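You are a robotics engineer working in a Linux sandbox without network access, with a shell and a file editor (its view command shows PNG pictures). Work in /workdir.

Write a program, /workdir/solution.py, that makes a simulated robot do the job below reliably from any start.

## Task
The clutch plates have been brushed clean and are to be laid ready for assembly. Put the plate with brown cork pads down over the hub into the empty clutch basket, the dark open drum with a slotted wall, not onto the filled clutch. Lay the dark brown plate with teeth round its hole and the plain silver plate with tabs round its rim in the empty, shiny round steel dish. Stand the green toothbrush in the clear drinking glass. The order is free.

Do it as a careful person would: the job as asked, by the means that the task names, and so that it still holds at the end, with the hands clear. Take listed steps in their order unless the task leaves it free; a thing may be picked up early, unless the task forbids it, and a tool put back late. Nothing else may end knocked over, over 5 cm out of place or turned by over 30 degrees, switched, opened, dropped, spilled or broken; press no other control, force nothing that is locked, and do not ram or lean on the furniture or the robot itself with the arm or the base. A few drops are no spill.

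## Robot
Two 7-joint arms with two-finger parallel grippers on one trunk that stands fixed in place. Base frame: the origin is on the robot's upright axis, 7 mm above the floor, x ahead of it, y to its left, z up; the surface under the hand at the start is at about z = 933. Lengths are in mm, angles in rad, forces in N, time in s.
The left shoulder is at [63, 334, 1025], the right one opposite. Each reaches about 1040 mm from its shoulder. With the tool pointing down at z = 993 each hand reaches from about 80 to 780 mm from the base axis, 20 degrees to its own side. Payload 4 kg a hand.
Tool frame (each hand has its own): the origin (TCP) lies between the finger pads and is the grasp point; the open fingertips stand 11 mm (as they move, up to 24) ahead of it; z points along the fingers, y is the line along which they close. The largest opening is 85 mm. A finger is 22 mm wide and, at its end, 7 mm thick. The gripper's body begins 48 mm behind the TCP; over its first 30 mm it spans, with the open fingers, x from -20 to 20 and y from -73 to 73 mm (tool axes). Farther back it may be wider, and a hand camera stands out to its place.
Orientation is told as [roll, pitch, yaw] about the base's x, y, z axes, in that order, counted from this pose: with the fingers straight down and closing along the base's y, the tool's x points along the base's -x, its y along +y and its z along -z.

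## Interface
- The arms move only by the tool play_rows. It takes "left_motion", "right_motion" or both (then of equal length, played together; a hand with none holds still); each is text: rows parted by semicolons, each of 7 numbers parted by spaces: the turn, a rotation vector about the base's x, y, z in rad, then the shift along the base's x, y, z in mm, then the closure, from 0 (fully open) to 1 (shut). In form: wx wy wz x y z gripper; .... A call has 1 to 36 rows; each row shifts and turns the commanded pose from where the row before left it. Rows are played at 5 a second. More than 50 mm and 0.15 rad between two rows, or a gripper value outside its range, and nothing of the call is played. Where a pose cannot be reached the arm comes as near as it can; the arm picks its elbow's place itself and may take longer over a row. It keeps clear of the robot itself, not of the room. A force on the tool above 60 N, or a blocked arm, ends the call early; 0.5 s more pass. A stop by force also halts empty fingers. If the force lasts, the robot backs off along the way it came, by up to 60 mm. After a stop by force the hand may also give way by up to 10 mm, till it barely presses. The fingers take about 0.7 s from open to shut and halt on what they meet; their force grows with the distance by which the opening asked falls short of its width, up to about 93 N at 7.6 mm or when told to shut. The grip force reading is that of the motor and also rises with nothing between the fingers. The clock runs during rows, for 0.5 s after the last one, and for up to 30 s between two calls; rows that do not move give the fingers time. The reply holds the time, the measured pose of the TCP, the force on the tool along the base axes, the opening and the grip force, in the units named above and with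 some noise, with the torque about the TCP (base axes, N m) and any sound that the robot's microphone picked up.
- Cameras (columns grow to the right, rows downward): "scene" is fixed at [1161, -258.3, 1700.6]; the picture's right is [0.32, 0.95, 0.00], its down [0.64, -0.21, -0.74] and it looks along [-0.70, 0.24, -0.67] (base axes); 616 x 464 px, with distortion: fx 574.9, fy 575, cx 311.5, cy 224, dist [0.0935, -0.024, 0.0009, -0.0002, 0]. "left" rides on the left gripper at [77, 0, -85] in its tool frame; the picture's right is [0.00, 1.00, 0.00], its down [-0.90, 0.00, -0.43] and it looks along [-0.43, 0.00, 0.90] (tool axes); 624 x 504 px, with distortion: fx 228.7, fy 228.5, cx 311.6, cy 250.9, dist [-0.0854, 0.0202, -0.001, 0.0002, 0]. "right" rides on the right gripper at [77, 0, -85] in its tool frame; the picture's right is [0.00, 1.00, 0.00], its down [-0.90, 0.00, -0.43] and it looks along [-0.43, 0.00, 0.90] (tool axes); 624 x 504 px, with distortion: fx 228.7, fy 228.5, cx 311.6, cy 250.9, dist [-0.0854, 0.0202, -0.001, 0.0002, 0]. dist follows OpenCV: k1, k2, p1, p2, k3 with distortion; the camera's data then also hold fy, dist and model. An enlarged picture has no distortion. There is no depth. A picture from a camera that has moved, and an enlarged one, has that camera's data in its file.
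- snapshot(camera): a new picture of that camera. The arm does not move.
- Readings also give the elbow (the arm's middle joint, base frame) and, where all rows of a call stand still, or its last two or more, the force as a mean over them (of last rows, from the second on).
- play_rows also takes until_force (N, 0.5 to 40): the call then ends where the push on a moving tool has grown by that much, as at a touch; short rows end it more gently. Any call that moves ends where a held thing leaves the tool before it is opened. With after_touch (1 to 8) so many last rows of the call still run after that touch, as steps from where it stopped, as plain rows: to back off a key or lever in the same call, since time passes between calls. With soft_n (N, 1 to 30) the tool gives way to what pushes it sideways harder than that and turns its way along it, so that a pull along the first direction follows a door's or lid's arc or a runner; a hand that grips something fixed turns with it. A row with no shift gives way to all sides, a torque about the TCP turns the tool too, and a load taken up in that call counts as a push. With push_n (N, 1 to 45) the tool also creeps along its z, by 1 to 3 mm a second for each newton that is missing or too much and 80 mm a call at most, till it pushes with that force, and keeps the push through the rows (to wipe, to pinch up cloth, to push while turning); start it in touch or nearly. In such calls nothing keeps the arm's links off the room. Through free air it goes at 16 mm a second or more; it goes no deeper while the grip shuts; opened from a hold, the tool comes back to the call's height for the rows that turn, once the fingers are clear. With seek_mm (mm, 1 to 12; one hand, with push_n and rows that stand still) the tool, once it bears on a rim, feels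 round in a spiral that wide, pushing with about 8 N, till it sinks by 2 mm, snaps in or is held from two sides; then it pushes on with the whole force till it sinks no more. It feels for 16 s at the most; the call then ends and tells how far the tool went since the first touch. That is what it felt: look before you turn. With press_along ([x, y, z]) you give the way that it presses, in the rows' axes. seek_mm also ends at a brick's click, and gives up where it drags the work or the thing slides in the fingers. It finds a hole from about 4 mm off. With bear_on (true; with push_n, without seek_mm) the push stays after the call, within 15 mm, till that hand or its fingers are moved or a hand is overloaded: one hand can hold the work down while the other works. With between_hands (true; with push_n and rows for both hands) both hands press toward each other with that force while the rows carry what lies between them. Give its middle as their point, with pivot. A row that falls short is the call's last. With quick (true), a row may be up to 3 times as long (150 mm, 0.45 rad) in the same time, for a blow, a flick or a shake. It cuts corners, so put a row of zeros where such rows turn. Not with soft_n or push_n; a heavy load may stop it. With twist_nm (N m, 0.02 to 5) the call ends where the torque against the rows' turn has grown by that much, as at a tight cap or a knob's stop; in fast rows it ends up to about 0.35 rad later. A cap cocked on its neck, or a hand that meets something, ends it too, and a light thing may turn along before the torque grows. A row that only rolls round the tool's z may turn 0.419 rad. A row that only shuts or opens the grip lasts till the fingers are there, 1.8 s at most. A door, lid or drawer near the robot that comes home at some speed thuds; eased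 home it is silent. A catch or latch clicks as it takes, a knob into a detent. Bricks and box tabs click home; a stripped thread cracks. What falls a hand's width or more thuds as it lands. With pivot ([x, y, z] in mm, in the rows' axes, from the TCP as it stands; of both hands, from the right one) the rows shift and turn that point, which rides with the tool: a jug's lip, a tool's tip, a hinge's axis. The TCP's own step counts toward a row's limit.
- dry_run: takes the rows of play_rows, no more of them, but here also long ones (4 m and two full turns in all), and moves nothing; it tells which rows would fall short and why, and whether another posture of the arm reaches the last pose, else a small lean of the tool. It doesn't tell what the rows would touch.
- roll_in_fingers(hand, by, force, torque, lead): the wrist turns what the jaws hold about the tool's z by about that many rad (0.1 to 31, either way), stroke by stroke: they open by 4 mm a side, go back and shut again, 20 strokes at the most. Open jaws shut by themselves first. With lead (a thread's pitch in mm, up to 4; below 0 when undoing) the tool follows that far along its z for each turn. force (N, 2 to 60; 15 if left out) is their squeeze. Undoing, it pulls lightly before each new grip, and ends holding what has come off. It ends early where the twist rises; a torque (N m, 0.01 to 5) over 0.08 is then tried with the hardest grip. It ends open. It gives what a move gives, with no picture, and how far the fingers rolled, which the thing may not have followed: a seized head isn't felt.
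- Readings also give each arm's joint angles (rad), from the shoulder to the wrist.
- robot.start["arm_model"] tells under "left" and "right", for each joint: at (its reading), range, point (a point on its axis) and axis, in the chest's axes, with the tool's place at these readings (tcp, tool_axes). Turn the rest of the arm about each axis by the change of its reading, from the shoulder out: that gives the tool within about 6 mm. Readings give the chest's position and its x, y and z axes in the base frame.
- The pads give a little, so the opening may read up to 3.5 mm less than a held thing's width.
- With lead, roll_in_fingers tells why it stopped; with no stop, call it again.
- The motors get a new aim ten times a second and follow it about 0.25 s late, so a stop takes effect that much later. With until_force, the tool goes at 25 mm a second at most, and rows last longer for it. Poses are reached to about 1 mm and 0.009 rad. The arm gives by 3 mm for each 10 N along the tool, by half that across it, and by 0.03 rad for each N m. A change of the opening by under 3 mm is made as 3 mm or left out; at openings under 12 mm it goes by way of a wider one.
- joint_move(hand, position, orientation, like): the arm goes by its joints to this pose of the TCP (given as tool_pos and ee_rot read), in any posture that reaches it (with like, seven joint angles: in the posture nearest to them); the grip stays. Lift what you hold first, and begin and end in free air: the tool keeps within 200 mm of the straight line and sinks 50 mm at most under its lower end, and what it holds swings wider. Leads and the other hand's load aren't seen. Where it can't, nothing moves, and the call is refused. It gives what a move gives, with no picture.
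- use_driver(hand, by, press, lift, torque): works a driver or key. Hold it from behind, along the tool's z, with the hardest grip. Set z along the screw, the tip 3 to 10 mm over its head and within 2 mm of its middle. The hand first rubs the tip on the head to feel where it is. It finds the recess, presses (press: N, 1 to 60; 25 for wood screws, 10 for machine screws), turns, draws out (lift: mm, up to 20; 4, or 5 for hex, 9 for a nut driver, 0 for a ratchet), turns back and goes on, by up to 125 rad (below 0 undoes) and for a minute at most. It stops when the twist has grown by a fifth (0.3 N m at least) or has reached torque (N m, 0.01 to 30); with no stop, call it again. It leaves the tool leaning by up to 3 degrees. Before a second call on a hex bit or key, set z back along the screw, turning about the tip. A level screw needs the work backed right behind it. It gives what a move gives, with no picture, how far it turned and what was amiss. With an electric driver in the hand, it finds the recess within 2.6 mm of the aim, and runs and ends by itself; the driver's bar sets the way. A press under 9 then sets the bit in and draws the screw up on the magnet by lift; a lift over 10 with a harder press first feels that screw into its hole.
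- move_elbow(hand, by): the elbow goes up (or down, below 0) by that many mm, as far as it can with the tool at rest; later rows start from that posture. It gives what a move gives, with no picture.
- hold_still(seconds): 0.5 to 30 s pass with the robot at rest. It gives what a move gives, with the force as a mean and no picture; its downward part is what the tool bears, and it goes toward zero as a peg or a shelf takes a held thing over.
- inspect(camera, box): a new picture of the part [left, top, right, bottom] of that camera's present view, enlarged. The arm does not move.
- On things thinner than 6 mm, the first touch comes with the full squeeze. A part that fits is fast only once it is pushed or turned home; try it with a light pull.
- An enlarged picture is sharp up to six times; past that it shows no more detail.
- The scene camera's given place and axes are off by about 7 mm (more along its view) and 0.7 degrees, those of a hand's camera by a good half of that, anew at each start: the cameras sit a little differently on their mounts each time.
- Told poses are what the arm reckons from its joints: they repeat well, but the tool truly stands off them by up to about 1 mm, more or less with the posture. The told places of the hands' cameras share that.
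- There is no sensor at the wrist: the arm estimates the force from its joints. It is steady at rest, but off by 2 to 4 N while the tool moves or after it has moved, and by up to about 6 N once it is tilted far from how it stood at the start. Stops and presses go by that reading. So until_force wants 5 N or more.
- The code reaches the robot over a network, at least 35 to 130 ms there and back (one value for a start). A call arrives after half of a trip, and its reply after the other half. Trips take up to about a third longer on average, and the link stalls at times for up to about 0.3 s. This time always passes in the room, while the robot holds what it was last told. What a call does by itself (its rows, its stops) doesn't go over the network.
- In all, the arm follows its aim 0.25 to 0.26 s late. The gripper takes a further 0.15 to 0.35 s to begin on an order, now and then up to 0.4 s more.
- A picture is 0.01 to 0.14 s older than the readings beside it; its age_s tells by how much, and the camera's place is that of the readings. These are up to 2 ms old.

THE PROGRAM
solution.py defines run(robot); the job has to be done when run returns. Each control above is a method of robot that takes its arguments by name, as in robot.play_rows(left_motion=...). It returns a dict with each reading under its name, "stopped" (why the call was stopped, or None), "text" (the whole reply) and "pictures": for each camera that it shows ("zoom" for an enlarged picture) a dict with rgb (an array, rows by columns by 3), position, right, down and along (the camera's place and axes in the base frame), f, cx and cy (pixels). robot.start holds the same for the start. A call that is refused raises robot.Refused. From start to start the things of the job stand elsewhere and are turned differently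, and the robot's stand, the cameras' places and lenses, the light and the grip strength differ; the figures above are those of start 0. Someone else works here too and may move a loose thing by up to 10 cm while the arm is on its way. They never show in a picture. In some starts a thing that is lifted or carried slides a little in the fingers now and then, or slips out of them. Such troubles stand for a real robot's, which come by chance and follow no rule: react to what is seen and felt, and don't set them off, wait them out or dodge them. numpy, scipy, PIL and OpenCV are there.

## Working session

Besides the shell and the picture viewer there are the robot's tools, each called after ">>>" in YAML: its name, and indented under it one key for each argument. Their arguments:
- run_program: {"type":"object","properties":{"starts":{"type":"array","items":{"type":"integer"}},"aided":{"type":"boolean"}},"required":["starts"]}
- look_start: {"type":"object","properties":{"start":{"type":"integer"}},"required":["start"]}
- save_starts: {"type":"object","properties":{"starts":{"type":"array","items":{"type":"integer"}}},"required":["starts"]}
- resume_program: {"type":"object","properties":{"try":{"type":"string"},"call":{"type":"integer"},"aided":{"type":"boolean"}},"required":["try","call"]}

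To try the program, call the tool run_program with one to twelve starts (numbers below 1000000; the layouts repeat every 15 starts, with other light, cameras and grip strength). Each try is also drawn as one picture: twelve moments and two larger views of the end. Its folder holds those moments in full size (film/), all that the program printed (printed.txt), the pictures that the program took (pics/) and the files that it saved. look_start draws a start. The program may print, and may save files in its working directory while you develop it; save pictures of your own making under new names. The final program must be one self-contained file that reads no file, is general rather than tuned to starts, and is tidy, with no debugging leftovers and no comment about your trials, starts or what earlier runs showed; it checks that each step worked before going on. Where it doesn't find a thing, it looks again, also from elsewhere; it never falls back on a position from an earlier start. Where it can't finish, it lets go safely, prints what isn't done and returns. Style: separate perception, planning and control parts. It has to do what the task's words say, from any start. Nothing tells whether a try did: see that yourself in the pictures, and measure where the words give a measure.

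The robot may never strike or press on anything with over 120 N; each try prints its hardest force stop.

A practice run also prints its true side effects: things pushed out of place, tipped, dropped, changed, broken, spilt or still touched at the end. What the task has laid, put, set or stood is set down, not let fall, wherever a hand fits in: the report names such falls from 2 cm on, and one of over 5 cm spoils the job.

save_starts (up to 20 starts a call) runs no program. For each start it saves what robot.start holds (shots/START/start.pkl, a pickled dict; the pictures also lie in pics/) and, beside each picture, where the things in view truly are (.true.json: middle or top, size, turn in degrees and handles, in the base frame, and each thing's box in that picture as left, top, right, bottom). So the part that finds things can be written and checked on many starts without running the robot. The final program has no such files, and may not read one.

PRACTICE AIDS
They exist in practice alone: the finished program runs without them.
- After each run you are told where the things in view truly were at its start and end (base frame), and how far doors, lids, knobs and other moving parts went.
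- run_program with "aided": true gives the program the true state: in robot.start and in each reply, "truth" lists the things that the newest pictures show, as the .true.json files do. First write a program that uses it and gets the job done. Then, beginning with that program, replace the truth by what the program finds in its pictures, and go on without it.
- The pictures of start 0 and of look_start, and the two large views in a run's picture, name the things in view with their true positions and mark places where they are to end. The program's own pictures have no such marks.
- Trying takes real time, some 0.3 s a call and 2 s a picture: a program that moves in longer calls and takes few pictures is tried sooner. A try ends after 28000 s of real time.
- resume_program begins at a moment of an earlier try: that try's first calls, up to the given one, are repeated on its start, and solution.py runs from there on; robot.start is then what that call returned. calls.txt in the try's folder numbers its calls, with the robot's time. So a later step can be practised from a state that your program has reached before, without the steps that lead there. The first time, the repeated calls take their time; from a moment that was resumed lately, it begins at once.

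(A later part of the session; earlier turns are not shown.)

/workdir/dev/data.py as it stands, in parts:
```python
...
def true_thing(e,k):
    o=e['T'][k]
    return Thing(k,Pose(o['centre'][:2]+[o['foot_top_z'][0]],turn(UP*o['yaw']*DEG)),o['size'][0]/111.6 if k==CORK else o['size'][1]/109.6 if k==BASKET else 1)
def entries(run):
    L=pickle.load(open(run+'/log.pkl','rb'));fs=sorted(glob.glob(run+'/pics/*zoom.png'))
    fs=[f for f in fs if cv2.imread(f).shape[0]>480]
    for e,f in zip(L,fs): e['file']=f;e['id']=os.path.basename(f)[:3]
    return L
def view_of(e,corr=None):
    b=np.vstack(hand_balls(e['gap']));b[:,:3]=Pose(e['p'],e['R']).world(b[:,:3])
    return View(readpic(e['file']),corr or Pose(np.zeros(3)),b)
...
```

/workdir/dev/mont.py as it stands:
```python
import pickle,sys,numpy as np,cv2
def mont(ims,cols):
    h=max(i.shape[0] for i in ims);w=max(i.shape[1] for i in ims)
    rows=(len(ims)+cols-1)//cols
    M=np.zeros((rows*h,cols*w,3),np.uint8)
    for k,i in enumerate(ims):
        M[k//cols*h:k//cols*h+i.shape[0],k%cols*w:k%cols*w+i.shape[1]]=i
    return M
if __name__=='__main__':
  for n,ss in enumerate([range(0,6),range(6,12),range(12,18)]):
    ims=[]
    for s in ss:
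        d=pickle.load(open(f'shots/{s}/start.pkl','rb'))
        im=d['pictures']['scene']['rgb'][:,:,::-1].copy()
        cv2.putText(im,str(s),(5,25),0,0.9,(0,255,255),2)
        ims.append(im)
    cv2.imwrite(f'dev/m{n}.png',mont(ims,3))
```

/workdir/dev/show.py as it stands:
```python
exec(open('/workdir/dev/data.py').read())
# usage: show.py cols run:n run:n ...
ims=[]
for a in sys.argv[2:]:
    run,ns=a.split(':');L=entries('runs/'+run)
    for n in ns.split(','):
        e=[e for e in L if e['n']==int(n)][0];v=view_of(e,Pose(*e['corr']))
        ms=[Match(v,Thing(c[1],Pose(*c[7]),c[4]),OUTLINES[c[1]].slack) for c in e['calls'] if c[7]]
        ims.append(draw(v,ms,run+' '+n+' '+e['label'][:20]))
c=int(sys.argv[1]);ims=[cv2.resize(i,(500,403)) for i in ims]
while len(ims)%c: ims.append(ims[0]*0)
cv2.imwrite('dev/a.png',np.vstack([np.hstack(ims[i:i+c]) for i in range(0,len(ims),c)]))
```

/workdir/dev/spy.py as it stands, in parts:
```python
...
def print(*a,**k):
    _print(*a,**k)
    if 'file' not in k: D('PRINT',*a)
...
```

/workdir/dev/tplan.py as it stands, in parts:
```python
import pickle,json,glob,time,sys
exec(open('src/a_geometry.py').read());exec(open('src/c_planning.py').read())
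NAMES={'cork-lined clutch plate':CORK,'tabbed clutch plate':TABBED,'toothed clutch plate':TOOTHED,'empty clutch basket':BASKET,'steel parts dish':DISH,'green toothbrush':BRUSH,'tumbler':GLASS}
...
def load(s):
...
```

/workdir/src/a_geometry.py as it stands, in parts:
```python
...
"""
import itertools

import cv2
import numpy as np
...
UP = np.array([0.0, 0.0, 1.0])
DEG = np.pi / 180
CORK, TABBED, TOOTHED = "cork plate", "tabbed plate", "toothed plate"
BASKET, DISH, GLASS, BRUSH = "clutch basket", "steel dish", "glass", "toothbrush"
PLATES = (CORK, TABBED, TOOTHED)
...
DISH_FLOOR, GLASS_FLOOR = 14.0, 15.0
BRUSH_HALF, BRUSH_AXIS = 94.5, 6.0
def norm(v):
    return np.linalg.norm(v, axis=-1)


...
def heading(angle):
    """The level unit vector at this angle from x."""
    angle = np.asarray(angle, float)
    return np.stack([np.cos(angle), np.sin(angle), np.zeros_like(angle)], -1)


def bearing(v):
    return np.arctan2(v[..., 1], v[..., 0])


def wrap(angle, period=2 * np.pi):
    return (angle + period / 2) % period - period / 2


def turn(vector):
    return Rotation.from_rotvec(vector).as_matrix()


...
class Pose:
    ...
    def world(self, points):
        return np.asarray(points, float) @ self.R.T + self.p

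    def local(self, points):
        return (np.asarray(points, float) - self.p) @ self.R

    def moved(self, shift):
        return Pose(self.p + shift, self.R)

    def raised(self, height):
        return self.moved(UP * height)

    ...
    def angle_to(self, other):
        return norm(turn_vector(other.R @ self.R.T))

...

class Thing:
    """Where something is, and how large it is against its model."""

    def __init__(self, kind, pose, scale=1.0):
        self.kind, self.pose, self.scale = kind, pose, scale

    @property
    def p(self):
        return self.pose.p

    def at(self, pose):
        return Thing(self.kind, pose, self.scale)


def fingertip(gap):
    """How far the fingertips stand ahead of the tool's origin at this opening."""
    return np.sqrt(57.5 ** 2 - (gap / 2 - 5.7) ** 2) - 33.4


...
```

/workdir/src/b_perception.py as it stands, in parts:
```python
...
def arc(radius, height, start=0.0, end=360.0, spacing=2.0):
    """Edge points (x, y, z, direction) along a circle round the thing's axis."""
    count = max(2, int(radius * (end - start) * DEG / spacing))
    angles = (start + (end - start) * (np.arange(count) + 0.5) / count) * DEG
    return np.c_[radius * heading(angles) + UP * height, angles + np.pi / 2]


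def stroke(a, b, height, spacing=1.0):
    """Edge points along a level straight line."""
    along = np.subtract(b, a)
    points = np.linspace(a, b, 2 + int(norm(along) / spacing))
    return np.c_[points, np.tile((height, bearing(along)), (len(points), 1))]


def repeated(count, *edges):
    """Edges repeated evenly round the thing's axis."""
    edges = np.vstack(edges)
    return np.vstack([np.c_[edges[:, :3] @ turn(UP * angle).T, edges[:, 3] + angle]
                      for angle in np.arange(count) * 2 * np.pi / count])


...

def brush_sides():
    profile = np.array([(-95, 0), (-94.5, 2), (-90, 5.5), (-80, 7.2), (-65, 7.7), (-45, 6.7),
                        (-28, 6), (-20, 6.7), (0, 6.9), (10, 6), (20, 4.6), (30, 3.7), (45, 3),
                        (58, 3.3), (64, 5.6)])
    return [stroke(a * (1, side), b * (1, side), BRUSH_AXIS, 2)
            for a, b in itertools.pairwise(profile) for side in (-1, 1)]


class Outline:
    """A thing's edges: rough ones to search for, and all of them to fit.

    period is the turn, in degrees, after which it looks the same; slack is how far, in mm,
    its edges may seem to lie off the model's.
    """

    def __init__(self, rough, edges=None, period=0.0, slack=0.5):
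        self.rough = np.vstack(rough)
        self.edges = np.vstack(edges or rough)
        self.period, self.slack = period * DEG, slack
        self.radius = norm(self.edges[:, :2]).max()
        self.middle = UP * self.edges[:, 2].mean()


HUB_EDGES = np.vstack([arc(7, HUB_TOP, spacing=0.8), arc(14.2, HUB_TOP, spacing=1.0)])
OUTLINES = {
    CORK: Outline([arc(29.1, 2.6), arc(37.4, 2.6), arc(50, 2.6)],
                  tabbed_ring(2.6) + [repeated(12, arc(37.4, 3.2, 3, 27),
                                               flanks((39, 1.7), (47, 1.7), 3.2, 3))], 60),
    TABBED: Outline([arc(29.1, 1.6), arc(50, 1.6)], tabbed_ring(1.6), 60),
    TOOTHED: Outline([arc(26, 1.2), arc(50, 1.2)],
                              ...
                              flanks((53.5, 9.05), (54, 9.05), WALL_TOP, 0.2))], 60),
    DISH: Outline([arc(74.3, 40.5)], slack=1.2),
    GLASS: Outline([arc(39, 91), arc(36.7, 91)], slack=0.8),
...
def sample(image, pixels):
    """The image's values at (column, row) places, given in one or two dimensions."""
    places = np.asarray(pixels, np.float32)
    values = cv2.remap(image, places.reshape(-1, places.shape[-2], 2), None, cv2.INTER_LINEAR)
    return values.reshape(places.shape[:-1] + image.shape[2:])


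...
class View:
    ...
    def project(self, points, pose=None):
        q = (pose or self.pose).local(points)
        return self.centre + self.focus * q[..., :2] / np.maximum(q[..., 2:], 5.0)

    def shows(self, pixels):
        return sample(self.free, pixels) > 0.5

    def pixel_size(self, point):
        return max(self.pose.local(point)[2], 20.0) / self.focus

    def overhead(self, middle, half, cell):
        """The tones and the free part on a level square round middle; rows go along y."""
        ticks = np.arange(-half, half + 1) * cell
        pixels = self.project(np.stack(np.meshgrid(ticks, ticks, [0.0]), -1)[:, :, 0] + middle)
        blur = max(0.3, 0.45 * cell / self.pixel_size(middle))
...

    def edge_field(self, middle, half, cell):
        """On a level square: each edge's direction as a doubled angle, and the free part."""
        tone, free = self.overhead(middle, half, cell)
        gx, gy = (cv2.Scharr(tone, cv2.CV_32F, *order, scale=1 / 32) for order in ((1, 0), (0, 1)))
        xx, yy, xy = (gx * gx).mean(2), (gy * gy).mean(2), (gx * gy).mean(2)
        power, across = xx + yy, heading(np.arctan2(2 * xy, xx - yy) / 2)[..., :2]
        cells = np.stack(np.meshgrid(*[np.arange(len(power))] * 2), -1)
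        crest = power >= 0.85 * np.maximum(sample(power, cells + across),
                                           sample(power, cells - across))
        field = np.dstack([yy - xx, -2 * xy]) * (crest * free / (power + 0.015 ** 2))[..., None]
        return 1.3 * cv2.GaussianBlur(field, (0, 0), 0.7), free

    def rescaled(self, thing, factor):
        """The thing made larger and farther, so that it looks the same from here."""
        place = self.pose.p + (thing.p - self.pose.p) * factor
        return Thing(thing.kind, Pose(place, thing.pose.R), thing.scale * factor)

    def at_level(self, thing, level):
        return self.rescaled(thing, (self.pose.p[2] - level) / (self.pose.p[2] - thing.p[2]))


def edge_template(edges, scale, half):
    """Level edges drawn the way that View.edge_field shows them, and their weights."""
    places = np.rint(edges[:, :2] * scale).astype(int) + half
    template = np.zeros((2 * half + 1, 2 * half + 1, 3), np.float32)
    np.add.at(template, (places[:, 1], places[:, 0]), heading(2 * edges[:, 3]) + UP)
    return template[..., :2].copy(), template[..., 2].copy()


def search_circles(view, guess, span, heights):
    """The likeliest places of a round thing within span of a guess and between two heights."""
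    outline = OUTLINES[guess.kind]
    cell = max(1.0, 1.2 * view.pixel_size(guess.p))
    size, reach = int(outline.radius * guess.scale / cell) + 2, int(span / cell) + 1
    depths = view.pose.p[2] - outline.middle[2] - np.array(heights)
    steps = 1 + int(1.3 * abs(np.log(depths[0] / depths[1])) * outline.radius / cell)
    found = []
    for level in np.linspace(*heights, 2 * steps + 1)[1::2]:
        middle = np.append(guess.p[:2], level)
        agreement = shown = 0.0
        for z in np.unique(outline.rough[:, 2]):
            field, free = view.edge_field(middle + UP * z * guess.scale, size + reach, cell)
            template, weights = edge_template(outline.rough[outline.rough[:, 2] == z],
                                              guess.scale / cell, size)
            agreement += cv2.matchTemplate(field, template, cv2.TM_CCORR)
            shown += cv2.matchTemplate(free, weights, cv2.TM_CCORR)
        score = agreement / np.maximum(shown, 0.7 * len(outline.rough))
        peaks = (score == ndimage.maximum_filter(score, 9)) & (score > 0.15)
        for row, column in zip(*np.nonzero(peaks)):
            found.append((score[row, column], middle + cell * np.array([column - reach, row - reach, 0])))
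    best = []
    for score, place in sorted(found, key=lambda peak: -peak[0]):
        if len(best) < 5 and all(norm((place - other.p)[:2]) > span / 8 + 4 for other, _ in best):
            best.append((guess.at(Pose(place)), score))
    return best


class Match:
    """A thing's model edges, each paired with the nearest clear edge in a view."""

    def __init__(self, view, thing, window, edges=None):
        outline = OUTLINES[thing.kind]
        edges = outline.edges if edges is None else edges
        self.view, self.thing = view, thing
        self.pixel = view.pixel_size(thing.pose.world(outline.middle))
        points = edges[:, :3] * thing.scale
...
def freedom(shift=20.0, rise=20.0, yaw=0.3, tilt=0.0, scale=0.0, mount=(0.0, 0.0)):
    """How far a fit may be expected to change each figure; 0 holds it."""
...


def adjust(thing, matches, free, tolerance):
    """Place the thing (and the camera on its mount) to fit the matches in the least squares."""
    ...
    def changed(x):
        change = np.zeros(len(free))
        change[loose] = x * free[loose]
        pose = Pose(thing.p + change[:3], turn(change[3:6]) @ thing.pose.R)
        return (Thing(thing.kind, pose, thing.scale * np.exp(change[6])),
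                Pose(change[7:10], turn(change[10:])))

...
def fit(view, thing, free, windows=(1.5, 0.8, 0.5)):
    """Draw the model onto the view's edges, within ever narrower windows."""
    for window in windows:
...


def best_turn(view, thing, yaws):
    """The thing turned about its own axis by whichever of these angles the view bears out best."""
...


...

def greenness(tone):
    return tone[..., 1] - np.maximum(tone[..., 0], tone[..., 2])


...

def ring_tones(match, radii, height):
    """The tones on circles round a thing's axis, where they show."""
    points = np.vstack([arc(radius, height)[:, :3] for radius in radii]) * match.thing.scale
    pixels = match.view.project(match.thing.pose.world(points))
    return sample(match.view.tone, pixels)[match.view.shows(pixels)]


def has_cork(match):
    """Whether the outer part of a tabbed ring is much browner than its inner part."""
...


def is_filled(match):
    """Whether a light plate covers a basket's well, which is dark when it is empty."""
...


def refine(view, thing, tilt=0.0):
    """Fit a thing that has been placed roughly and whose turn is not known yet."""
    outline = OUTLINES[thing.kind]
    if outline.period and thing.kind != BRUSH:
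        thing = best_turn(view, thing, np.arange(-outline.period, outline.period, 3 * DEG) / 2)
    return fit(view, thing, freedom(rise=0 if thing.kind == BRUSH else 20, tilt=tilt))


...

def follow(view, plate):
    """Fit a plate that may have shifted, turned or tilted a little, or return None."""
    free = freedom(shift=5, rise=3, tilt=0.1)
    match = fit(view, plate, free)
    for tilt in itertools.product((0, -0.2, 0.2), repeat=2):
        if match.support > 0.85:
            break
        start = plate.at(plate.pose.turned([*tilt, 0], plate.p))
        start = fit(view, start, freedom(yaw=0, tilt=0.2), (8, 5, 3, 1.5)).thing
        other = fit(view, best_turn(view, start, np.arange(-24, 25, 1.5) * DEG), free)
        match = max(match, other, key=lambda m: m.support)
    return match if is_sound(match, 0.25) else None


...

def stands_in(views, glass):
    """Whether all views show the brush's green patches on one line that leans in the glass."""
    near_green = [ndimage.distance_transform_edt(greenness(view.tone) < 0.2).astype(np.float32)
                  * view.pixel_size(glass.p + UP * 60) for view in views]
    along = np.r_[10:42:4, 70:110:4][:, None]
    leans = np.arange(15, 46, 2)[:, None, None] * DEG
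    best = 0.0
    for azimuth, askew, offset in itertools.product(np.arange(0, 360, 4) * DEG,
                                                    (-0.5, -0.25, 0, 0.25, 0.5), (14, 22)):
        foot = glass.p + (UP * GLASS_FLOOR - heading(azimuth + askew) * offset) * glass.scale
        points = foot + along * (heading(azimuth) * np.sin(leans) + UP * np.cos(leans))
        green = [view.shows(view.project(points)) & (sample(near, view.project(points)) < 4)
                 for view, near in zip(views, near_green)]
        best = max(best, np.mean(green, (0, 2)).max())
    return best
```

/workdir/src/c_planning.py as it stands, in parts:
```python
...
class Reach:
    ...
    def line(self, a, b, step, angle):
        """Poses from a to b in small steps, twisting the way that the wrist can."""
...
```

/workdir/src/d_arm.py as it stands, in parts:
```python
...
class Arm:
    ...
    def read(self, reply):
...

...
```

View /workdir/dev/a.png

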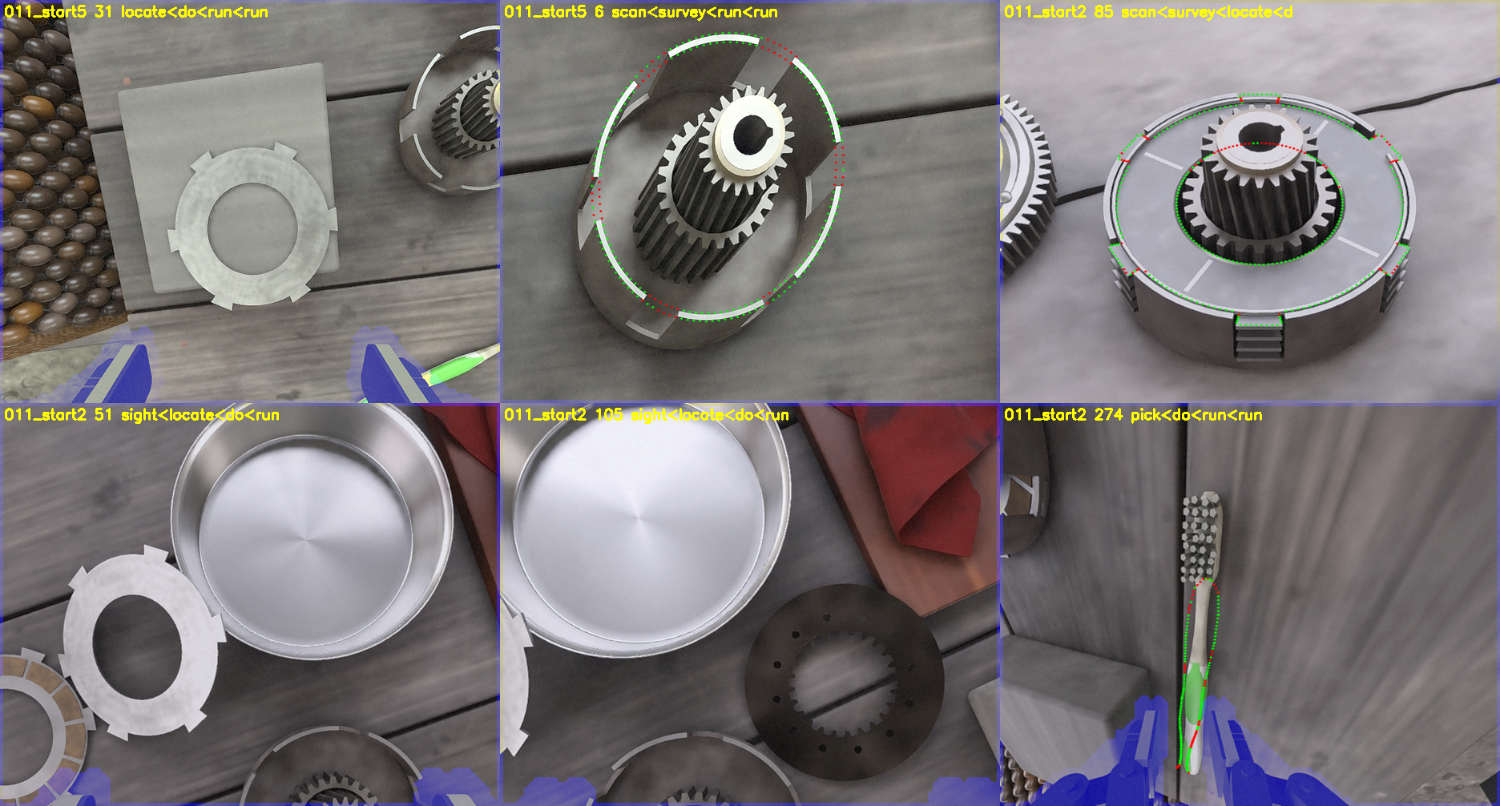

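```bash
cd /workdir && cat > dev/t6.py <<'E'
exec(open('/workdir/dev/data.py').read())
ims=[]
for s in (1,2,4,5,7,12):
    L=entries('runs/011_start%d'%s);seen=set()
    for e in L:
        if not any(c[1]==BRUSH for c in e['calls']): continue
        o=e['T'][BRUSH];lab=e['label'].split('<')[0];key=(lab,o['tilt']//20)
        if key in seen or lab=='scan': continue
        seen.add(key);v=view_of(e,Pose(*e['corr']))
        P=Pose(o['centre'][:2]+[o['foot_top_z'][0]+10],turn(UP*o['yaw']*DEG))
        g=np.stack(np.meshgrid(np.arange(-125,125,.4),np.arange(-18,18,.4),[0.]),-1)[:,:,0]
        u=v.project(P.world(g));im=(sample(v.rgb,u)*v.shows(u)[...,None])[:,:,::-1].astype(np.uint8).copy()
        for x in range(-100,101,20): cv2.line(im,(int((x+125)/.4),80),(int((x+125)/.4),90),(0,0,255) if x else (0,255,255))
        cv2.putText(im,'%d #%d %s t%d'%(s,e['n'],lab,o['tilt']),(2,14),0,.5,(0,255,255));ims.append(im)
if len(ims)%2: ims.append(ims[0]*0)
cv2.imwrite('dev/a.png',np.vstack([np.hstack(ims[i:i+2]) for i in range(0,len(ims),2)]))
E
python3 dev/t6.py; python3 - <<'E'
import json,glob
for s in range(20):
    for f in glob.glob('/workdir/shots/%d/pics/*scene*.true.json'%s):
        d=json.load(open(f));d=d if isinstance(d,list) else d.get('things',d)
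        if s==0: print([(o['name'],o.get('centre'),o.get('size')) for o in d])
        print(s,[(o.get('tilt')) for o in d if 'brush' in o['name'] or 'plate' in o['name']],end=' ')
E
```

```text
[('cork-lined clutch plate', [695.0, 202.0, 935.0], [105.0, 97.0, 3.0]), ('clutch basket', None, [99.0, 99.0]), ('toothed clutch plate', [477.0, -128.0, 979.0], [100.0, 100.0, 2.0]), ('steel parts dish', [718.0, 15.0, 954.0], [150.0, 146.0, 42.0]), ('tabbed clutch plate', [515.0, 242.0, 984.0], [112.0, 104.0, 2.0]), ('green toothbrush', [382.0, 206.0, 940.0], [189.0, 13.0, 14.0]), ('tumbler', [475.0, -292.0, 979.0], [80.0, 78.0, 92.0]), ('wood offcut', [477.0, -128.0, 955.0], [160.0, 90.0, 45.0]), ('wood offcut', [545.0, 248.0, 958.0], [130.0, 130.0, 50.0]), ('empty clutch basket', [562.0, 66.0, 958.0], [102.0, 103.0, 50.0])]
0 [0, 0, 0, 0] 1 [0, 0, 0, 0] 2 [0, 0, 0, 0] 3 [0, 0, 0, 0] 4 [0, 0, 0, 0] 5 [0, 0, 0, 0] 6 [0, 0, 0, 0] 7 [0, 0, 0, 0] 8 [0, 0, 0, 0] 9 [0, 0, 0, 0] 10 [0, 0, 0, 0] 11 [0, 0, 0, 0] 12 [0, 0, 0, 0] 13 [0, 0, 0, 0] 14 [0, 0, 0, 0] 15 [0, 0, 0, 0] 16 [0, 0, 0, 0] 17 [0, 0, 0, 0] 18 [0, 0, 0, 0] 19 [0, 0, 0, 0] 
```

View /workdir/dev/a.png

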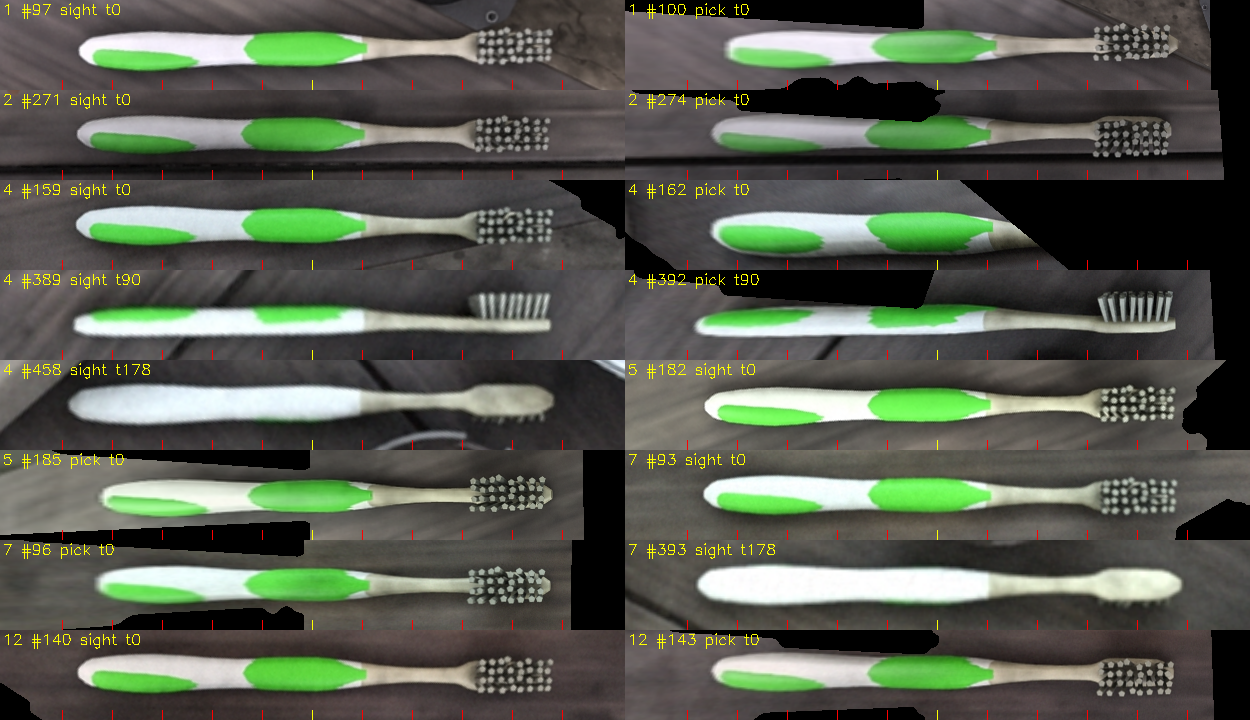

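```bash
cd /workdir && cp -r src dev/src_v1 && python3 - <<'E'
import re
def sub(path,a,b,new,incl=False):
    s=open(path).read();i=s.index(a);j=s.index(b,i) if b else len(s)
    open(path,'w').write(s[:i]+new+s[j:])
def rep(path,a,b):
    s=open(path).read();assert s.count(a)==1,(a,s.count(a));open(path,'w').write(s.replace(a,b))
open('dev/ed.py','w').write('''def sub(path,a,b,new):
    s=open(path).read();i=s.index(a);j=s.index(b,i) if b else len(s)
    open(path,'w').write(s[:i]+new+s[j:])
def rep(path,a,b):
    s=open(path).read();assert s.count(a)==1,(a,s.count(a));open(path,'w').write(s.replace(a,b))
A,B,C,D,E=['/workdir/src/'+n+'.py' for n in ('a_geometry','b_perception','c_planning','d_arm','e_job')]
''')
A,B='src/a_geometry.py','src/b_perception.py'
rep(A,"import itertools\n","import itertools\nfrom dataclasses import dataclass, replace\n")
sub(A,"class Thing:","def fingertip",'''@dataclass
class Thing:
    """Where something is, how large against its model, and whether it may lie askew."""

    kind: str
    pose: Pose
    scale: float = 1.0
    askew: bool = False

    @property
    def p(self):
        return self.pose.p

    def at(self, pose, **changes):
        return replace(self, pose=pose, **changes)


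''')
sub(B,"def brush_sides","class Outline",'''def brush_sides(margin=0.0):
    """Edge points round the handle and the neck, this far outside them."""
    profile = np.array([(-94.5 - margin, -margin), (-94 - margin, 3), (-88, 5.7), (-80, 7),
                        (-65, 7.5), (-45, 6.5), (-28, 5.8), (-20, 6.5), (0, 6.7), (10, 5.8),
                        (20, 4.5), (30, 3.7), (45, 3), (58, 3.3), (64, 5.6)]) + (0, margin)
    return np.vstack([stroke(a * (1, side), b * (1, side), BRUSH_AXIS, 9)
                      for a, b in itertools.pairwise(profile) for side in (-1, 1)])


''')
sub(B,"    period is the turn","HUB_EDGES =",'''    period is the turn, in degrees, after which it looks the same; slack is how far, in mm,
    its edges may seem to lie off the model's; needs is the share of them that has to be found.
    """

    def __init__(self, rough, edges=None, period=0.0, slack=0.5, needs=0.62):
        self.edges = np.vstack(edges or rough)
        self.rough = np.vstack(rough)
        self.rough = self.rough[::1 + len(self.rough) // 100]
        self.period, self.slack, self.needs = period * DEG, slack, needs
        self.radius = norm(self.edges[:, :2]).max()
        self.middle = UP * self.edges[:, 2].mean()


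''')
sub(B,"    DISH: Outline","}",'''    DISH: Outline([arc(74.3, 40.5)], slack=1.2, needs=0.86),
    GLASS: Outline([arc(39, 91), arc(36.7, 91)], slack=0.8, needs=0.86),
    BRUSH: Outline([brush_sides()], period=360, slack=2.5),
''')
rep(B,'''        """On a level square: each edge's direction as a doubled angle, and the free part."""''','''        """On a level square: the cosine and sine of twice each edge's angle, and the free part."""''')
rep(B,"return 1.3 * cv2.GaussianBlur(field, (0, 0), 0.7), free","return np.dstack([1.3 * cv2.GaussianBlur(field, (0, 0), 0.7), free])")
rep(B,"    def rescaled(self",'''    def cast(self, points, level):
        """Where the points seem to lie on a level plane, and how enlarged."""
        zoom = (level - self.pose.p[2]) / (points[:, 2:] - self.pose.p[2])
        return (self.pose.p + (points - self.pose.p) * zoom)[:, :2], zoom

    def rescaled(self''')
sub(B,"    def rescaled(self","class Match",'''    def at_level(self, thing, level):
        """The thing at another height, and so scaled that it looks the same from here."""
        (place,), ((zoom,),) = self.cast(thing.p[None], level)
        return thing.at(Pose([*place, level], thing.pose.R), scale=thing.scale * zoom)


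def grid(span, step):
    ticks = np.arange(-int(span / step), int(span / step) + 1) * step
    return np.stack(np.meshgrid(ticks, ticks), -1).reshape(-1, 2).astype(np.float32)


def leaning_poses(place):
    """Poses of a plate that leans on something, with its lower edge at this place's height."""
    return [Pose(place + UP * 50 * np.sin(lean * DEG), turn(heading(azimuth) * lean * DEG))
            for lean in range(8, 50, 8)
            for azimuth in np.linspace(0, 2 * np.pi, 4 + lean // 3, endpoint=False)]


def search_circles(view, guess, span, heights, poses=()):
    """The likeliest places of a round thing within span of a guess, with their scores.

    It is tried as the guess is tilted at all levels between two heights, and in the given poses.
    """
    outline = OUTLINES[guess.kind]
    cell = max(1.0, span / 89, 1.2 * view.pixel_size(guess.p))
    depths = view.pose.p[2] - outline.middle[2] - np.array(heights)
    steps = 1 + int(1.3 * abs(np.log(depths[0] / depths[1])) * outline.radius / cell)
    levels = np.linspace(*heights, 2 * steps + 1)[1::2]
    middle = np.append(guess.p[:2], np.mean(heights)) + outline.middle
    half = int((1.1 * span + outline.radius + np.ptp(heights) / 2 + 15) / cell)
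    field, shifts = view.edge_field(middle, half, cell), grid(span, cell)
    points = outline.rough[:, :3] * guess.scale
    found = []
    for pose in [*(guess.pose.raised(level - guess.p[2]) for level in levels), *poses]:
        places, zoom = view.cast(pose.world(points), middle[2])
        along = view.cast(pose.world(points + heading(outline.rough[:, 3])), middle[2])[0] - places
        values = sample(field, np.float32((places - middle[:2]) / cell + half)[:, None]
                        + np.float32(zoom / cell)[:, None] * shifts)
        agreement = np.sum(values @ np.float32(heading(2 * bearing(along)))[..., None], 0)[:, 0]
        score = agreement / np.maximum(values[..., 2].sum(0), 0.7 * len(points))
        for _ in range(3):
            peak = score.argmax()
            found.append((guess.at(pose.moved([*shifts[peak], 0])), score[peak]))
            score[norm(shifts - shifts[peak]) < span / 8 + 4] = 0
    best = []
    for thing, score in sorted(found, key=lambda entry: -entry[1]):
        if score > 0.2 and all(norm((thing.p - other.p)[:2]) > span / 8 + 4
                               or thing.pose.angle_to(other.pose) > 0.3 for other in best):
            best.append(thing)
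    return best[:8 if poses else 4]


def light_bars(tone, cell):
    """From 0 to 1, where something as narrow as the brush is lighter or greener than its ground."""
    disc = cv2.getStructuringElement(cv2.MORPH_ELLIPSE, (int(11 / cell) * 2 + 1,) * 2)
    return np.clip(cv2.morphologyEx(tone[..., 1].copy(), cv2.MORPH_TOPHAT, disc) / 0.3 - 0.6, 0, 1)


def search_bar(view, guess, span, heights):
    """The place of the brush within span of a guess, in a list; empty if nothing has its shape."""
    inside, outside = brush_sides(-2.5)[:, :2], brush_sides(2.5)[:, :2]
    pose, sweep = Pose([*guess.p[:2], np.mean(heights)]), 180
    for cell, step in ((2.5, 3), (0.7, 0.5)):
        half = int((span + BRUSH_HALF + 15) / cell)
        tone, free = view.overhead(pose.p + UP * BRUSH_AXIS, half, cell)
        field = cv2.GaussianBlur(light_bars(tone, cell) - 0.5, (0, 0), 1.2 / cell) * free
        shifts, tries = grid(span, cell), []
        for yaw in pose.yaw + np.arange(-sweep, sweep, step) * DEG:
            R = turn(UP * yaw)
            cells = np.float32(np.stack([inside, outside]) @ R[:2, :2].T / cell + half)
            score = np.subtract(*sample(field, cells[:, :, None] + shifts / cell).mean(1))
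            peak = score.argmax()
            shown = sample(free, cells + shifts[peak] / cell).mean()
            tries.append((score[peak], shown, Pose(pose.p + [*shifts[peak], 0], R)))
        score, shown, pose = max(tries, key=lambda entry: entry[0])
        span, sweep = 8, 4
    return [guess.at(pose)] if score / max(shown, 0.7) > 0.5 else []


def search(view, guess, span, heights, poses=()):
    """Places that are worth a closer look, the best first."""
    if guess.kind == BRUSH:
        return search_bar(view, guess, span, heights)
    return search_circles(view, guess, span, heights, poses)


''')
rep(B,"within span of a guess, with their scores.","within span of a guess.")
rep(B,"return (Thing(thing.kind, pose, thing.scale * np.exp(change[6])),","return (thing.at(pose, scale=thing.scale * np.exp(change[6])),")
sub(B,"def greenness","def ring_tones",'''def shows_green(match):
    """Whether a good part of the brush's handle is green."""
    pixels = match.view.project(match.thing.pose.world(brush_sides(-3)[:, :3]))
    red, green, blue = sample(match.view.tone, pixels).T
    return np.mean(match.view.shows(pixels) & (green - np.maximum(red, blue) > 0.2)) > 0.1


''')
sub(B,"def refine(","def follow(",'''def refine(view, thing):
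    """Fit a thing that has been placed roughly and whose turn is not known yet."""
    outline = OUTLINES[thing.kind]
    if thing.kind == BRUSH:
        return Match(view, thing, outline.slack)
    free = freedom(tilt=0.15 * thing.askew)
    for window in (3.0, 1.5):
        thing = adjust(thing, [Match(view, thing, window, outline.rough)], free, window / 2)[0]
    if outline.period:
        thing = best_turn(view, thing, np.arange(-outline.period, outline.period, 3 * DEG) / 2)
    return fit(view, thing, free)


def is_sound(match, shown=0.6):
    """Whether the view shows enough of the thing, and this thing rather than a like one."""
    thing = match.thing
    if match.support < OUTLINES[thing.kind].needs or match.shown.mean() < shown:
        return False
    if thing.kind == BRUSH:
        return thing.askew or shows_green(match)
    return thing.kind not in (CORK, TABBED) or has_cork(match) == (thing.kind == CORK)


def recognise(view, guess, span, heights, shown=0.6, poses=()):
    """The thing's best match near a guess, or None."""
    best = None
    for thing in search(view, guess, span, heights, poses):
        match = refine(view, thing)
        if is_sound(match, shown) and not (best and best.support > match.support):
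            best = match
        if best and best.support > 0.85:
            break
    return best


def identify(view, lead):
    """The match of a lead in a closer view; None if it is nothing, or the filled clutch."""
    match = recognise(view, lead, 15, lead.p[2] + np.array([-15, 15]), shown=0.75)
    basket = match if lead.kind == BASKET else None
    if match and lead.kind in PLATES:
        place = match.thing.p
        basket = recognise(view, Thing(BASKET, Pose(place)), 30, place[2] + np.array([-50, 0]))
    return None if basket and is_filled(basket) else match


''')
sub(B,"def stands_in",None,'''def stands_in(views, glass):
    """Whether all views show the light bar of the brush on one line that leans in the glass."""
    distances = []
    for view in views:
        pixel = view.pixel_size(glass.p + UP * 90)
        bars = ndimage.binary_opening(light_bars(view.tone, pixel) > 0.3, iterations=int(2 / pixel))
        distances.append(np.float32(ndimage.distance_transform_edt(~bars) * pixel))
    along = np.arange(20, 150, 4)[:, None]
    leans = np.arange(15, 46, 2)[:, None, None] * DEG
    best = 0.0
    for azimuth, skew, offset in itertools.product(np.arange(0, 360, 4) * DEG,
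                                                   (-0.5, -0.25, 0, 0.25, 0.5), (14, 22)):
        foot = glass.p + (UP * GLASS_FLOOR - heading(azimuth + skew) * offset) * glass.scale
        points = foot + along * (heading(azimuth) * np.sin(leans) + UP * np.cos(leans))
        light = [view.shows(view.project(points)) & (sample(distance, view.project(points)) < 3)
                 for view, distance in zip(views, distances)]
        best = max(best, np.mean(light, (0, 2)).max())
    return best


''')
E
cat > dev/t7.py <<'E'
exec(open('/workdir/dev/data.py').read())
cv2.setNumThreads(1)
import collections
st=collections.defaultdict(list);tm=collections.defaultdict(list)
for run in sys.argv[1:]:
    L=entries(run);cnt=collections.Counter()
    for e in L:
        lab=e['label'].split('<')[0]
        for c in e['calls'][:1]:
            if c[0]!='recognise': continue
            k=c[1];q=true_thing(e,k);near=norm((c[2]-q.p)[:2])<30
            cnt[lab,k,near]+=1
            if cnt[lab,k,near]>(5 if k in(BRUSH,BASKET,GLASS) else 2): continue
            v=view_of(e,Pose(*e['corr']));g=Thing(k,Pose(c[2],c[3]),c[4],lab=='in_place' or e['T'][k]['tilt']>5);t0=time.time()
            m=identify(v,g) if lab=='scan' else recognise(v,g,*c[5],shown=c[6].get('shown',.6))
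            tm[lab].append(time.time()-t0)
            st[k,lab,near].append('%s'%('--' if not m else '%d/%.1f'%(100*m.support,norm((v.at_level(m.thing,q.p[2]).p-q.p)[:2])))+('(%s#%d)'%(run[-2:],e['n']) if bool(m)!=near else ''))
for k in sorted(st): print(k,' '.join(st[k]))
print({k:round(np.mean(v),2) for k,v in tm.items()})
E
sed -i 's/hand_balls(e\[.gap.\])/hand_balls(e["gap"],webbed=False)/' dev/data.py
(python3 dev/t7.py runs/011_start{1,2,4} > /tmp/a.txt 2>&1 & python3 dev/t7.py runs/011_start{5,7,12} > /tmp/b.txt 2>&1; wait); cat /tmp/a.txt /tmp/b.txt | sed 's/np.//'
```

```text
('clutch basket', 'scan', True_) 92/4.7 94/4.7 90/2.2
('clutch basket', 'sight', True_) 96/5.4 89/5.3 91/5.5 94/4.7 92/3.7 97/4.8 90/4.6 96/4.6 98/4.8 97/5.0 98/2.7 89/2.7 96/2.2 89/2.8 95/2.6
('cork plate', 'in_place', True_) 89/0.1
('cork plate', 'pick', True_) 98/0.2 99/0.6
('cork plate', 'scan', True_) 97/6.7 100/3.2 99/1.5
('cork plate', 'sight', True_) 97/0.9 97/1.4 99/0.2 98/0.3 99/0.6
('glass', 'scan', False_) -- -- -- -- -- -- -- -- -- -- --
('glass', 'scan', True_) 97/5.0
('glass', 'sight', False_) -- -- -- -- -- -- -- 86/384.9(t4#165) -- --
('glass', 'sight', True_) 99/0.2 98/0.4 100/0.3 99/0.4 100/0.4
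('steel dish', 'scan', True_) 100/6.7 100/2.2 100/2.8
('steel dish', 'sight', True_) 100/1.1 99/1.4 100/0.8 92/1.0 100/0.1 99/0.3
('tabbed plate', 'in_place', True_) 100/1.0 100/0.5
('tabbed plate', 'pick', True_) 99/1.3 100/0.6 97/0.3
('tabbed plate', 'scan', False_) -- --
('tabbed plate', 'scan', True_) 99/7.0 100/4.2 100/1.5
('tabbed plate', 'sight', False_) --
('tabbed plate', 'sight', True_) 99/1.1 99/0.8 100/0.3
('toothbrush', 'pick', False_) --
('toothbrush', 'pick', True_) 94/0.5 97/0.8 98/0.9 96/1.2 98/1.3 90/1.6 77/1.6 71/1.5 97/5.9 97/6.5 98/5.5 96/6.8 89/8.1
('toothbrush', 'scan', True_) 98/4.0 88/3.0 97/3.6
('toothbrush', 'sight', False_) -- 73/64.0(t4#389) 93/3.4(t4#406) -- --
('toothbrush', 'sight', True_) 96/1.5 94/1.4 100/1.7 96/1.7 96/1.8 94/2.1 94/1.7 97/1.9 98/1.0 94/0.8 96/1.6 97/2.0 96/1.0 96/1.5 94/3.6
('toothed plate', 'in_place', True_) 93/1.0
('toothed plate', 'pick', True_) 97/1.6 98/0.6 98/0.9 97/0.2
('toothed plate', 'scan', False_) -- --
('toothed plate', 'scan', True_) 98/3.7 90/4.3 94/2.0 99/3.2 83/1.6
('toothed plate', 'sight', False_) -- -- --
('toothed plate', 'sight', True_) 99/1.2 99/0.8 100/0.7 100/0.2
{'scan': float64(0.13), 'sight': np.float64(0.13), 'pick': np.float64(0.07), 'in_place': np.float64(0.1)}
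('clutch basket', 'scan', True_) 95/1.6 91/6.1 93/5.5
('clutch basket', 'sight', False_) --
('clutch basket', 'sight', True_) 98/1.3 92/1.5 97/1.0 92/2.0 97/1.5 94/4.5 90/4.5 91/6.0 89/4.9 94/4.4 97/5.8 92/7.6 97/5.0 91/7.1 97/5.4
('cork plate', 'in_place', True_) 89/1.0
('cork plate', 'pick', True_) 100/1.0 99/0.8
('cork plate', 'scan', True_) 99/0.1 99/7.9 98/5.7
('cork plate', 'sight', True_) 100/0.2 99/0.6 97/0.5 99/0.6 98/0.2 99/0.3
('glass', 'scan', False_) -- -- -- -- -- -- -- -- -- -- --
('glass', 'scan', True_) 99/0.4
('glass', 'sight', False_) -- -- -- -- -- -- -- -- -- -- --
('glass', 'sight', True_) 99/0.5 91/0.7
('steel dish', 'scan', True_) 100/1.0 100/6.4 100/6.2
('steel dish', 'sight', True_) 100/0.5 100/0.5 100/0.1 99/0.1 100/0.5 100/0.5
('tabbed plate', 'in_place', True_) 100/0.5 99/0.1 99/0.6
('tabbed plate', 'pick', True_) 96/0.7 99/0.4 96/1.1
('tabbed plate', 'scan', True_) 100/1.3 100/7.9 100/4.8
('tabbed plate', 'sight', True_) 99/0.8 100/0.4 99/0.9
('toothbrush', 'pick', True_) 97/1.6 96/2.2 96/3.5 98/2.2 98/1.7 96/2.4 100/0.4 97/0.6 97/0.5 94/2.8 97/1.5
('toothbrush', 'scan', False_) --
('toothbrush', 'scan', True_) 97/2.3 94/7.2 89/4.9
('toothbrush', 'sight', False_) --
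('toothbrush', 'sight', True_) 96/0.5 96/0.9 97/1.0 96/0.7 96/1.1 97/1.0 97/0.7 96/1.1 97/1.2 94/1.7 94/0.6
('toothed plate', 'in_place', True_) 95/0.4 94/0.3 86/0.6
('toothed plate', 'pick', True_) 96/0.2 94/0.6 98/0.7 97/0.4 97/1.0
('toothed plate', 'scan', True_) 92/0.4 99/4.6 87/6.1
('toothed plate', 'sight', True_) 100/0.1 100/0.1 100/0.6 99/0.3 99/0.7
{'scan': float64(0.11), 'sight': np.float64(0.13), 'pick': np.float64(0.06), 'in_place': np.float64(0.08)}
```

```bash
cd /workdir && cat > dev/t8.py <<'E'
src=open('/workdir/dev/data.py').read().replace(".read())\nsys",".read().replace('    return [guess.at(pose)] if','    SC.append(score/max(shown,.7))\\n    return [guess.at(pose)] if'))\nsys")
SC=[];exec(src)
for s in (1,2,4,5,7,12):
    L=entries('runs/011_start%d'%s);out=[]
    for e in L:
        lab=e['label'].split('<')[0]
        for c in e['calls'][:1]:
            if c[0]!='recognise' or c[1]!=BRUSH: continue
            q=true_thing(e,BRUSH);T=e['T'][BRUSH]['tilt']
            v=view_of(e,Pose(*e['corr']));g=Thing(BRUSH,Pose(c[2],c[3]),1,True)
            m=recognise(v,g,*c[5],shown=c[6].get('shown',.6))
            d=m and q.pose.local(v.at_level(m.thing,q.p[2]).p)
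            if len(out)<4 or T or SC[-1]<.75: out.append('%s%d t%d %d'%(lab[:2],e['n'],T,100*SC[-1])+(' (%.0f,%.1f,%.0f)'%(d[0],d[1],wrap(m.thing.pose.yaw-q.pose.yaw)/DEG) if m else ''))
    print(s,'; '.join(out))
L=entries('runs/011_start2')
for n,k in ((51,TABBED),(105,TOOTHED),(53,TABBED),(107,TOOTHED),(107,TABBED)):
    e=[e for e in L if e['n']==n][0];v=view_of(e,Pose(*e['corr']));t0=time.time()
    p=np.append(e['point'][:2],942);g=Thing(k,Pose(p),1.015 if k==TABBED else 1,True)
    ms=[refine(v,t) for t in search(v,g,190,(936,1000),leaning_poses(p))]
    print(n,e['label'][:5],e['T'][k]['centre'],e['T'][k]['tilt'],[(int(100*m.support),m.thing.p.round().tolist(),int(m.thing.pose.tilt/DEG)) for m in ms if m.support>.45],round(time.time()-t0,1))
E
python3 dev/t8.py
```

```text
1 sc4 t0 91 (1,3.8,-1); si97 t0 92 (-1,1.4,-0); pi100 t0 91 (-0,0.5,-1); si130 t0 92 (-1,0.9,-1)
2 sc4 t0 62 (-0,-3.0,-0); si271 t0 84 (-2,-0.5,0); pi274 t0 75 (-2,0.5,0); si279 t0 83 (-2,-0.5,0); pi282 t0 72 (-0,1.6,-180); pi290 t0 72 (-0,1.5,-180)
4 sc4 t0 91 (-3,2.3,0); si159 t0 92 (-2,-0.2,0); pi162 t0 20; si167 t0 15; si389 t90 72 (-64,3.0,179); pi392 t90 82 (-7,3.6,-1); si406 t90 89 (-1,-3.1,-1); pi409 t90 83 (3,-2.8,-1); si414 t90 86 (-3,-2.3,-1); pi417 t90 83 (-7,-2.3,-1); si441 t0 14; si458 t178 22
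5 sc4 t0 91 (-2,0.5,-1); si182 t0 94 (-1,0.1,-1); pi185 t0 92 (2,0.5,-1)
7 sc5 t0 93 (-0,-7.2,0); si93 t0 92 (-1,-0.6,-0); pi96 t0 91 (-2,-0.2,-0); si133 t0 93 (-1,0.4,0); si393 t178 14; sc398 t178 76 (-0,-4.9,-1); si400 t178 90 (-2,-0.2,0); si404 t178 89 (-1,-0.4,0)
12 sc7 t0 34; si140 t0 92 (-0,-0.6,1); pi143 t0 89 (0,0.3,0); si181 t0 91 (-1,0.8,0)
51 sight [838.0, 111.0, 965.0] 24 [(99, [838.0, 111.0, 965.0], 24), (99, [838.0, 111.0, 965.0], 24), (99, [838.0, 111.0, 965.0], 24)] 3.2
105 sight [745.0, -59.0, 950.0] 8 [(86, [744.0, -58.0, 948.0], 8), (87, [744.0, -59.0, 948.0], 8), (75, [745.0, -59.0, 948.0], 7), (88, [745.0, -59.0, 948.0], 6), (58, [745.0, -58.0, 948.0], 14), (47, [841.0, -5.0, 1004.0], 2)] 2.8
53 scan< [838.0, 111.0, 965.0] 24 [(94, [820.0, 210.0, 941.0], 0), (91, [837.0, 111.0, 965.0], 24), (49, [706.0, 43.0, 974.0], 1), (92, [837.0, 111.0, 965.0], 24)] 3.0
107 scan< [745.0, -59.0, 950.0] 8 [(69, [745.0, -59.0, 948.0], 6), (69, [745.0, -59.0, 948.0], 6), (53, [705.0, 41.0, 979.0], 0)] 2.8
107 scan< [838.0, 111.0, 965.0] 24 [(92, [837.0, 111.0, 965.0], 24)] 3.0
```

```bash
cd /workdir && python3 - <<'E'
exec(open('dev/ed.py').read())
sub(B,"def search_bar","def search(",'''def search_bar(view, guess, span, heights):
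    """The brush within span mm and as many degrees of a guess, in a list that may be empty."""
    head = stroke((67, 0), (92, 0), 0, 3)
    beyond = repeated(2, stroke((98, 0), (118, 0), 0, 3))
    light, dark = np.vstack([brush_sides(-2.5), head]), np.vstack([brush_sides(2.5), beyond])
    points = np.vstack([light, dark])[:, :2]
    weights = np.repeat([1 / len(light), -1 / len(dark)], [len(light), len(dark)])
    pose, sweep = guess.pose.raised(np.mean(heights) - guess.p[2]), min(span, 180)
    for cell, step in ((2.5, 3), (0.7, 0.5)):
        half = int((span + 125) / cell)
        tone, free = view.overhead(pose.p + UP * BRUSH_AXIS, half, cell)
        field = cv2.GaussianBlur(light_bars(tone, cell) - 0.5, (0, 0), 1.2 / cell) * free
        shifts, tries = grid(span, cell), []
        for yaw in pose.yaw + np.arange(-sweep, sweep, step) * DEG:
            R = turn(UP * yaw)
            cells = np.float32(points @ R[:2, :2].T / cell + half)
            score = weights @ sample(field, cells[:, None] + shifts / cell)
            peak = score.argmax()
            shown = sample(free, cells + shifts[peak] / cell).mean()
            tries.append((score[peak], shown, Pose(pose.p + [*shifts[peak], 0], R)))
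        score, shown, pose = max(tries, key=lambda entry: entry[0])
        span, sweep = 8, 4
    return [guess.at(pose)] if score / max(shown, 0.7) > 0.55 else []


''')
rep(B,"slack=0.8, needs=0.86","slack=0.8, needs=0.88")
E
python3 - <<'E'
s=open('/workdir/dev/t8.py').read();s=s[:s.index("L=entries('runs/011_start2')")]
s+='''
L=entries('runs/011_start1');e=[e for e in L if e['n']==97][0];v=view_of(e,Pose(*e['corr']));q=true_thing(e,BRUSH)
for flip in (0,np.pi):
  for d in (-90,-60,-40,0,40,60,90):
    m=recognise(v,q.at(q.pose@Pose([d,0,0],turn(UP*flip))),25,(q.p[2],q.p[2]));print(d,int(100*SC[-1]),m and (round(m.support,2),q.pose.local(m.thing.p)[0].round()),end='; ')
  print()
'''
exec(s)
E
```

```text
1 sc4 t0 88 (1,3.8,-1); si97 t0 90 (-1,1.4,-0); pi100 t0 85 (0,0.8,-1); si130 t0 89 (0,0.9,-1)
2 sc4 t0 64 (-0,-2.3,0); si271 t0 82 (-2,-0.5,0); pi274 t0 74 (-2,0.5,0); si279 t0 81 (-2,-0.5,0); pi282 t0 72 (-2,0.4,0); pi290 t0 73 (-2,0.4,0)
4 sc4 t0 89 (-2,2.1,0); si159 t0 88 (-2,-0.2,0); pi162 t0 13; si167 t0 18; si389 t90 48; pi392 t90 80 (-10,4.0,-1); si406 t90 89 (-1,-3.1,-1); pi409 t90 83 (3,-2.8,-2); si414 t90 86 (-2,-2.4,-1); pi417 t90 81 (-5,-2.4,-1); si441 t0 15; si458 t178 22
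5 sc4 t0 87 (-2,0.5,-0); si182 t0 90 (-1,0.1,-0); pi185 t0 88 (1,0.6,0)
7 sc5 t0 90 (-0,-7.2,1); si93 t0 89 (-1,-0.3,0); pi96 t0 87 (-3,-0.2,0); si133 t0 89 (-1,0.4,-0); si393 t178 30; sc398 t178 66 (1,-2.8,177); si400 t178 69 (5,1.5,179); si404 t178 69
12 sc7 t0 22; si140 t0 89 (-0,-0.6,0); pi143 t0 85 (0,0.3,-0); si181 t0 89 (-0,0.7,-0)
-90 42 None; -60 54 None; -40 82 (np.float64(0.94), np.float64(-5.0)); 0 89 (np.float64(0.96), np.float64(0.0)); 40 86 (np.float64(0.96), np.float64(3.0)); 60 53 None; 90 37 None; 
-90 48 None; -60 45 None; -40 48 None; 0 62 (np.float64(0.74), np.float64(4.0)); 40 59 (np.float64(0.76), np.float64(5.0)); 60 37 None; 90 40 None; 
```

```bash
cd /workdir && python3 dev/show.py 3 011_start2:282 011_start12:7 011_start2:4
```

```text
(no output)
```

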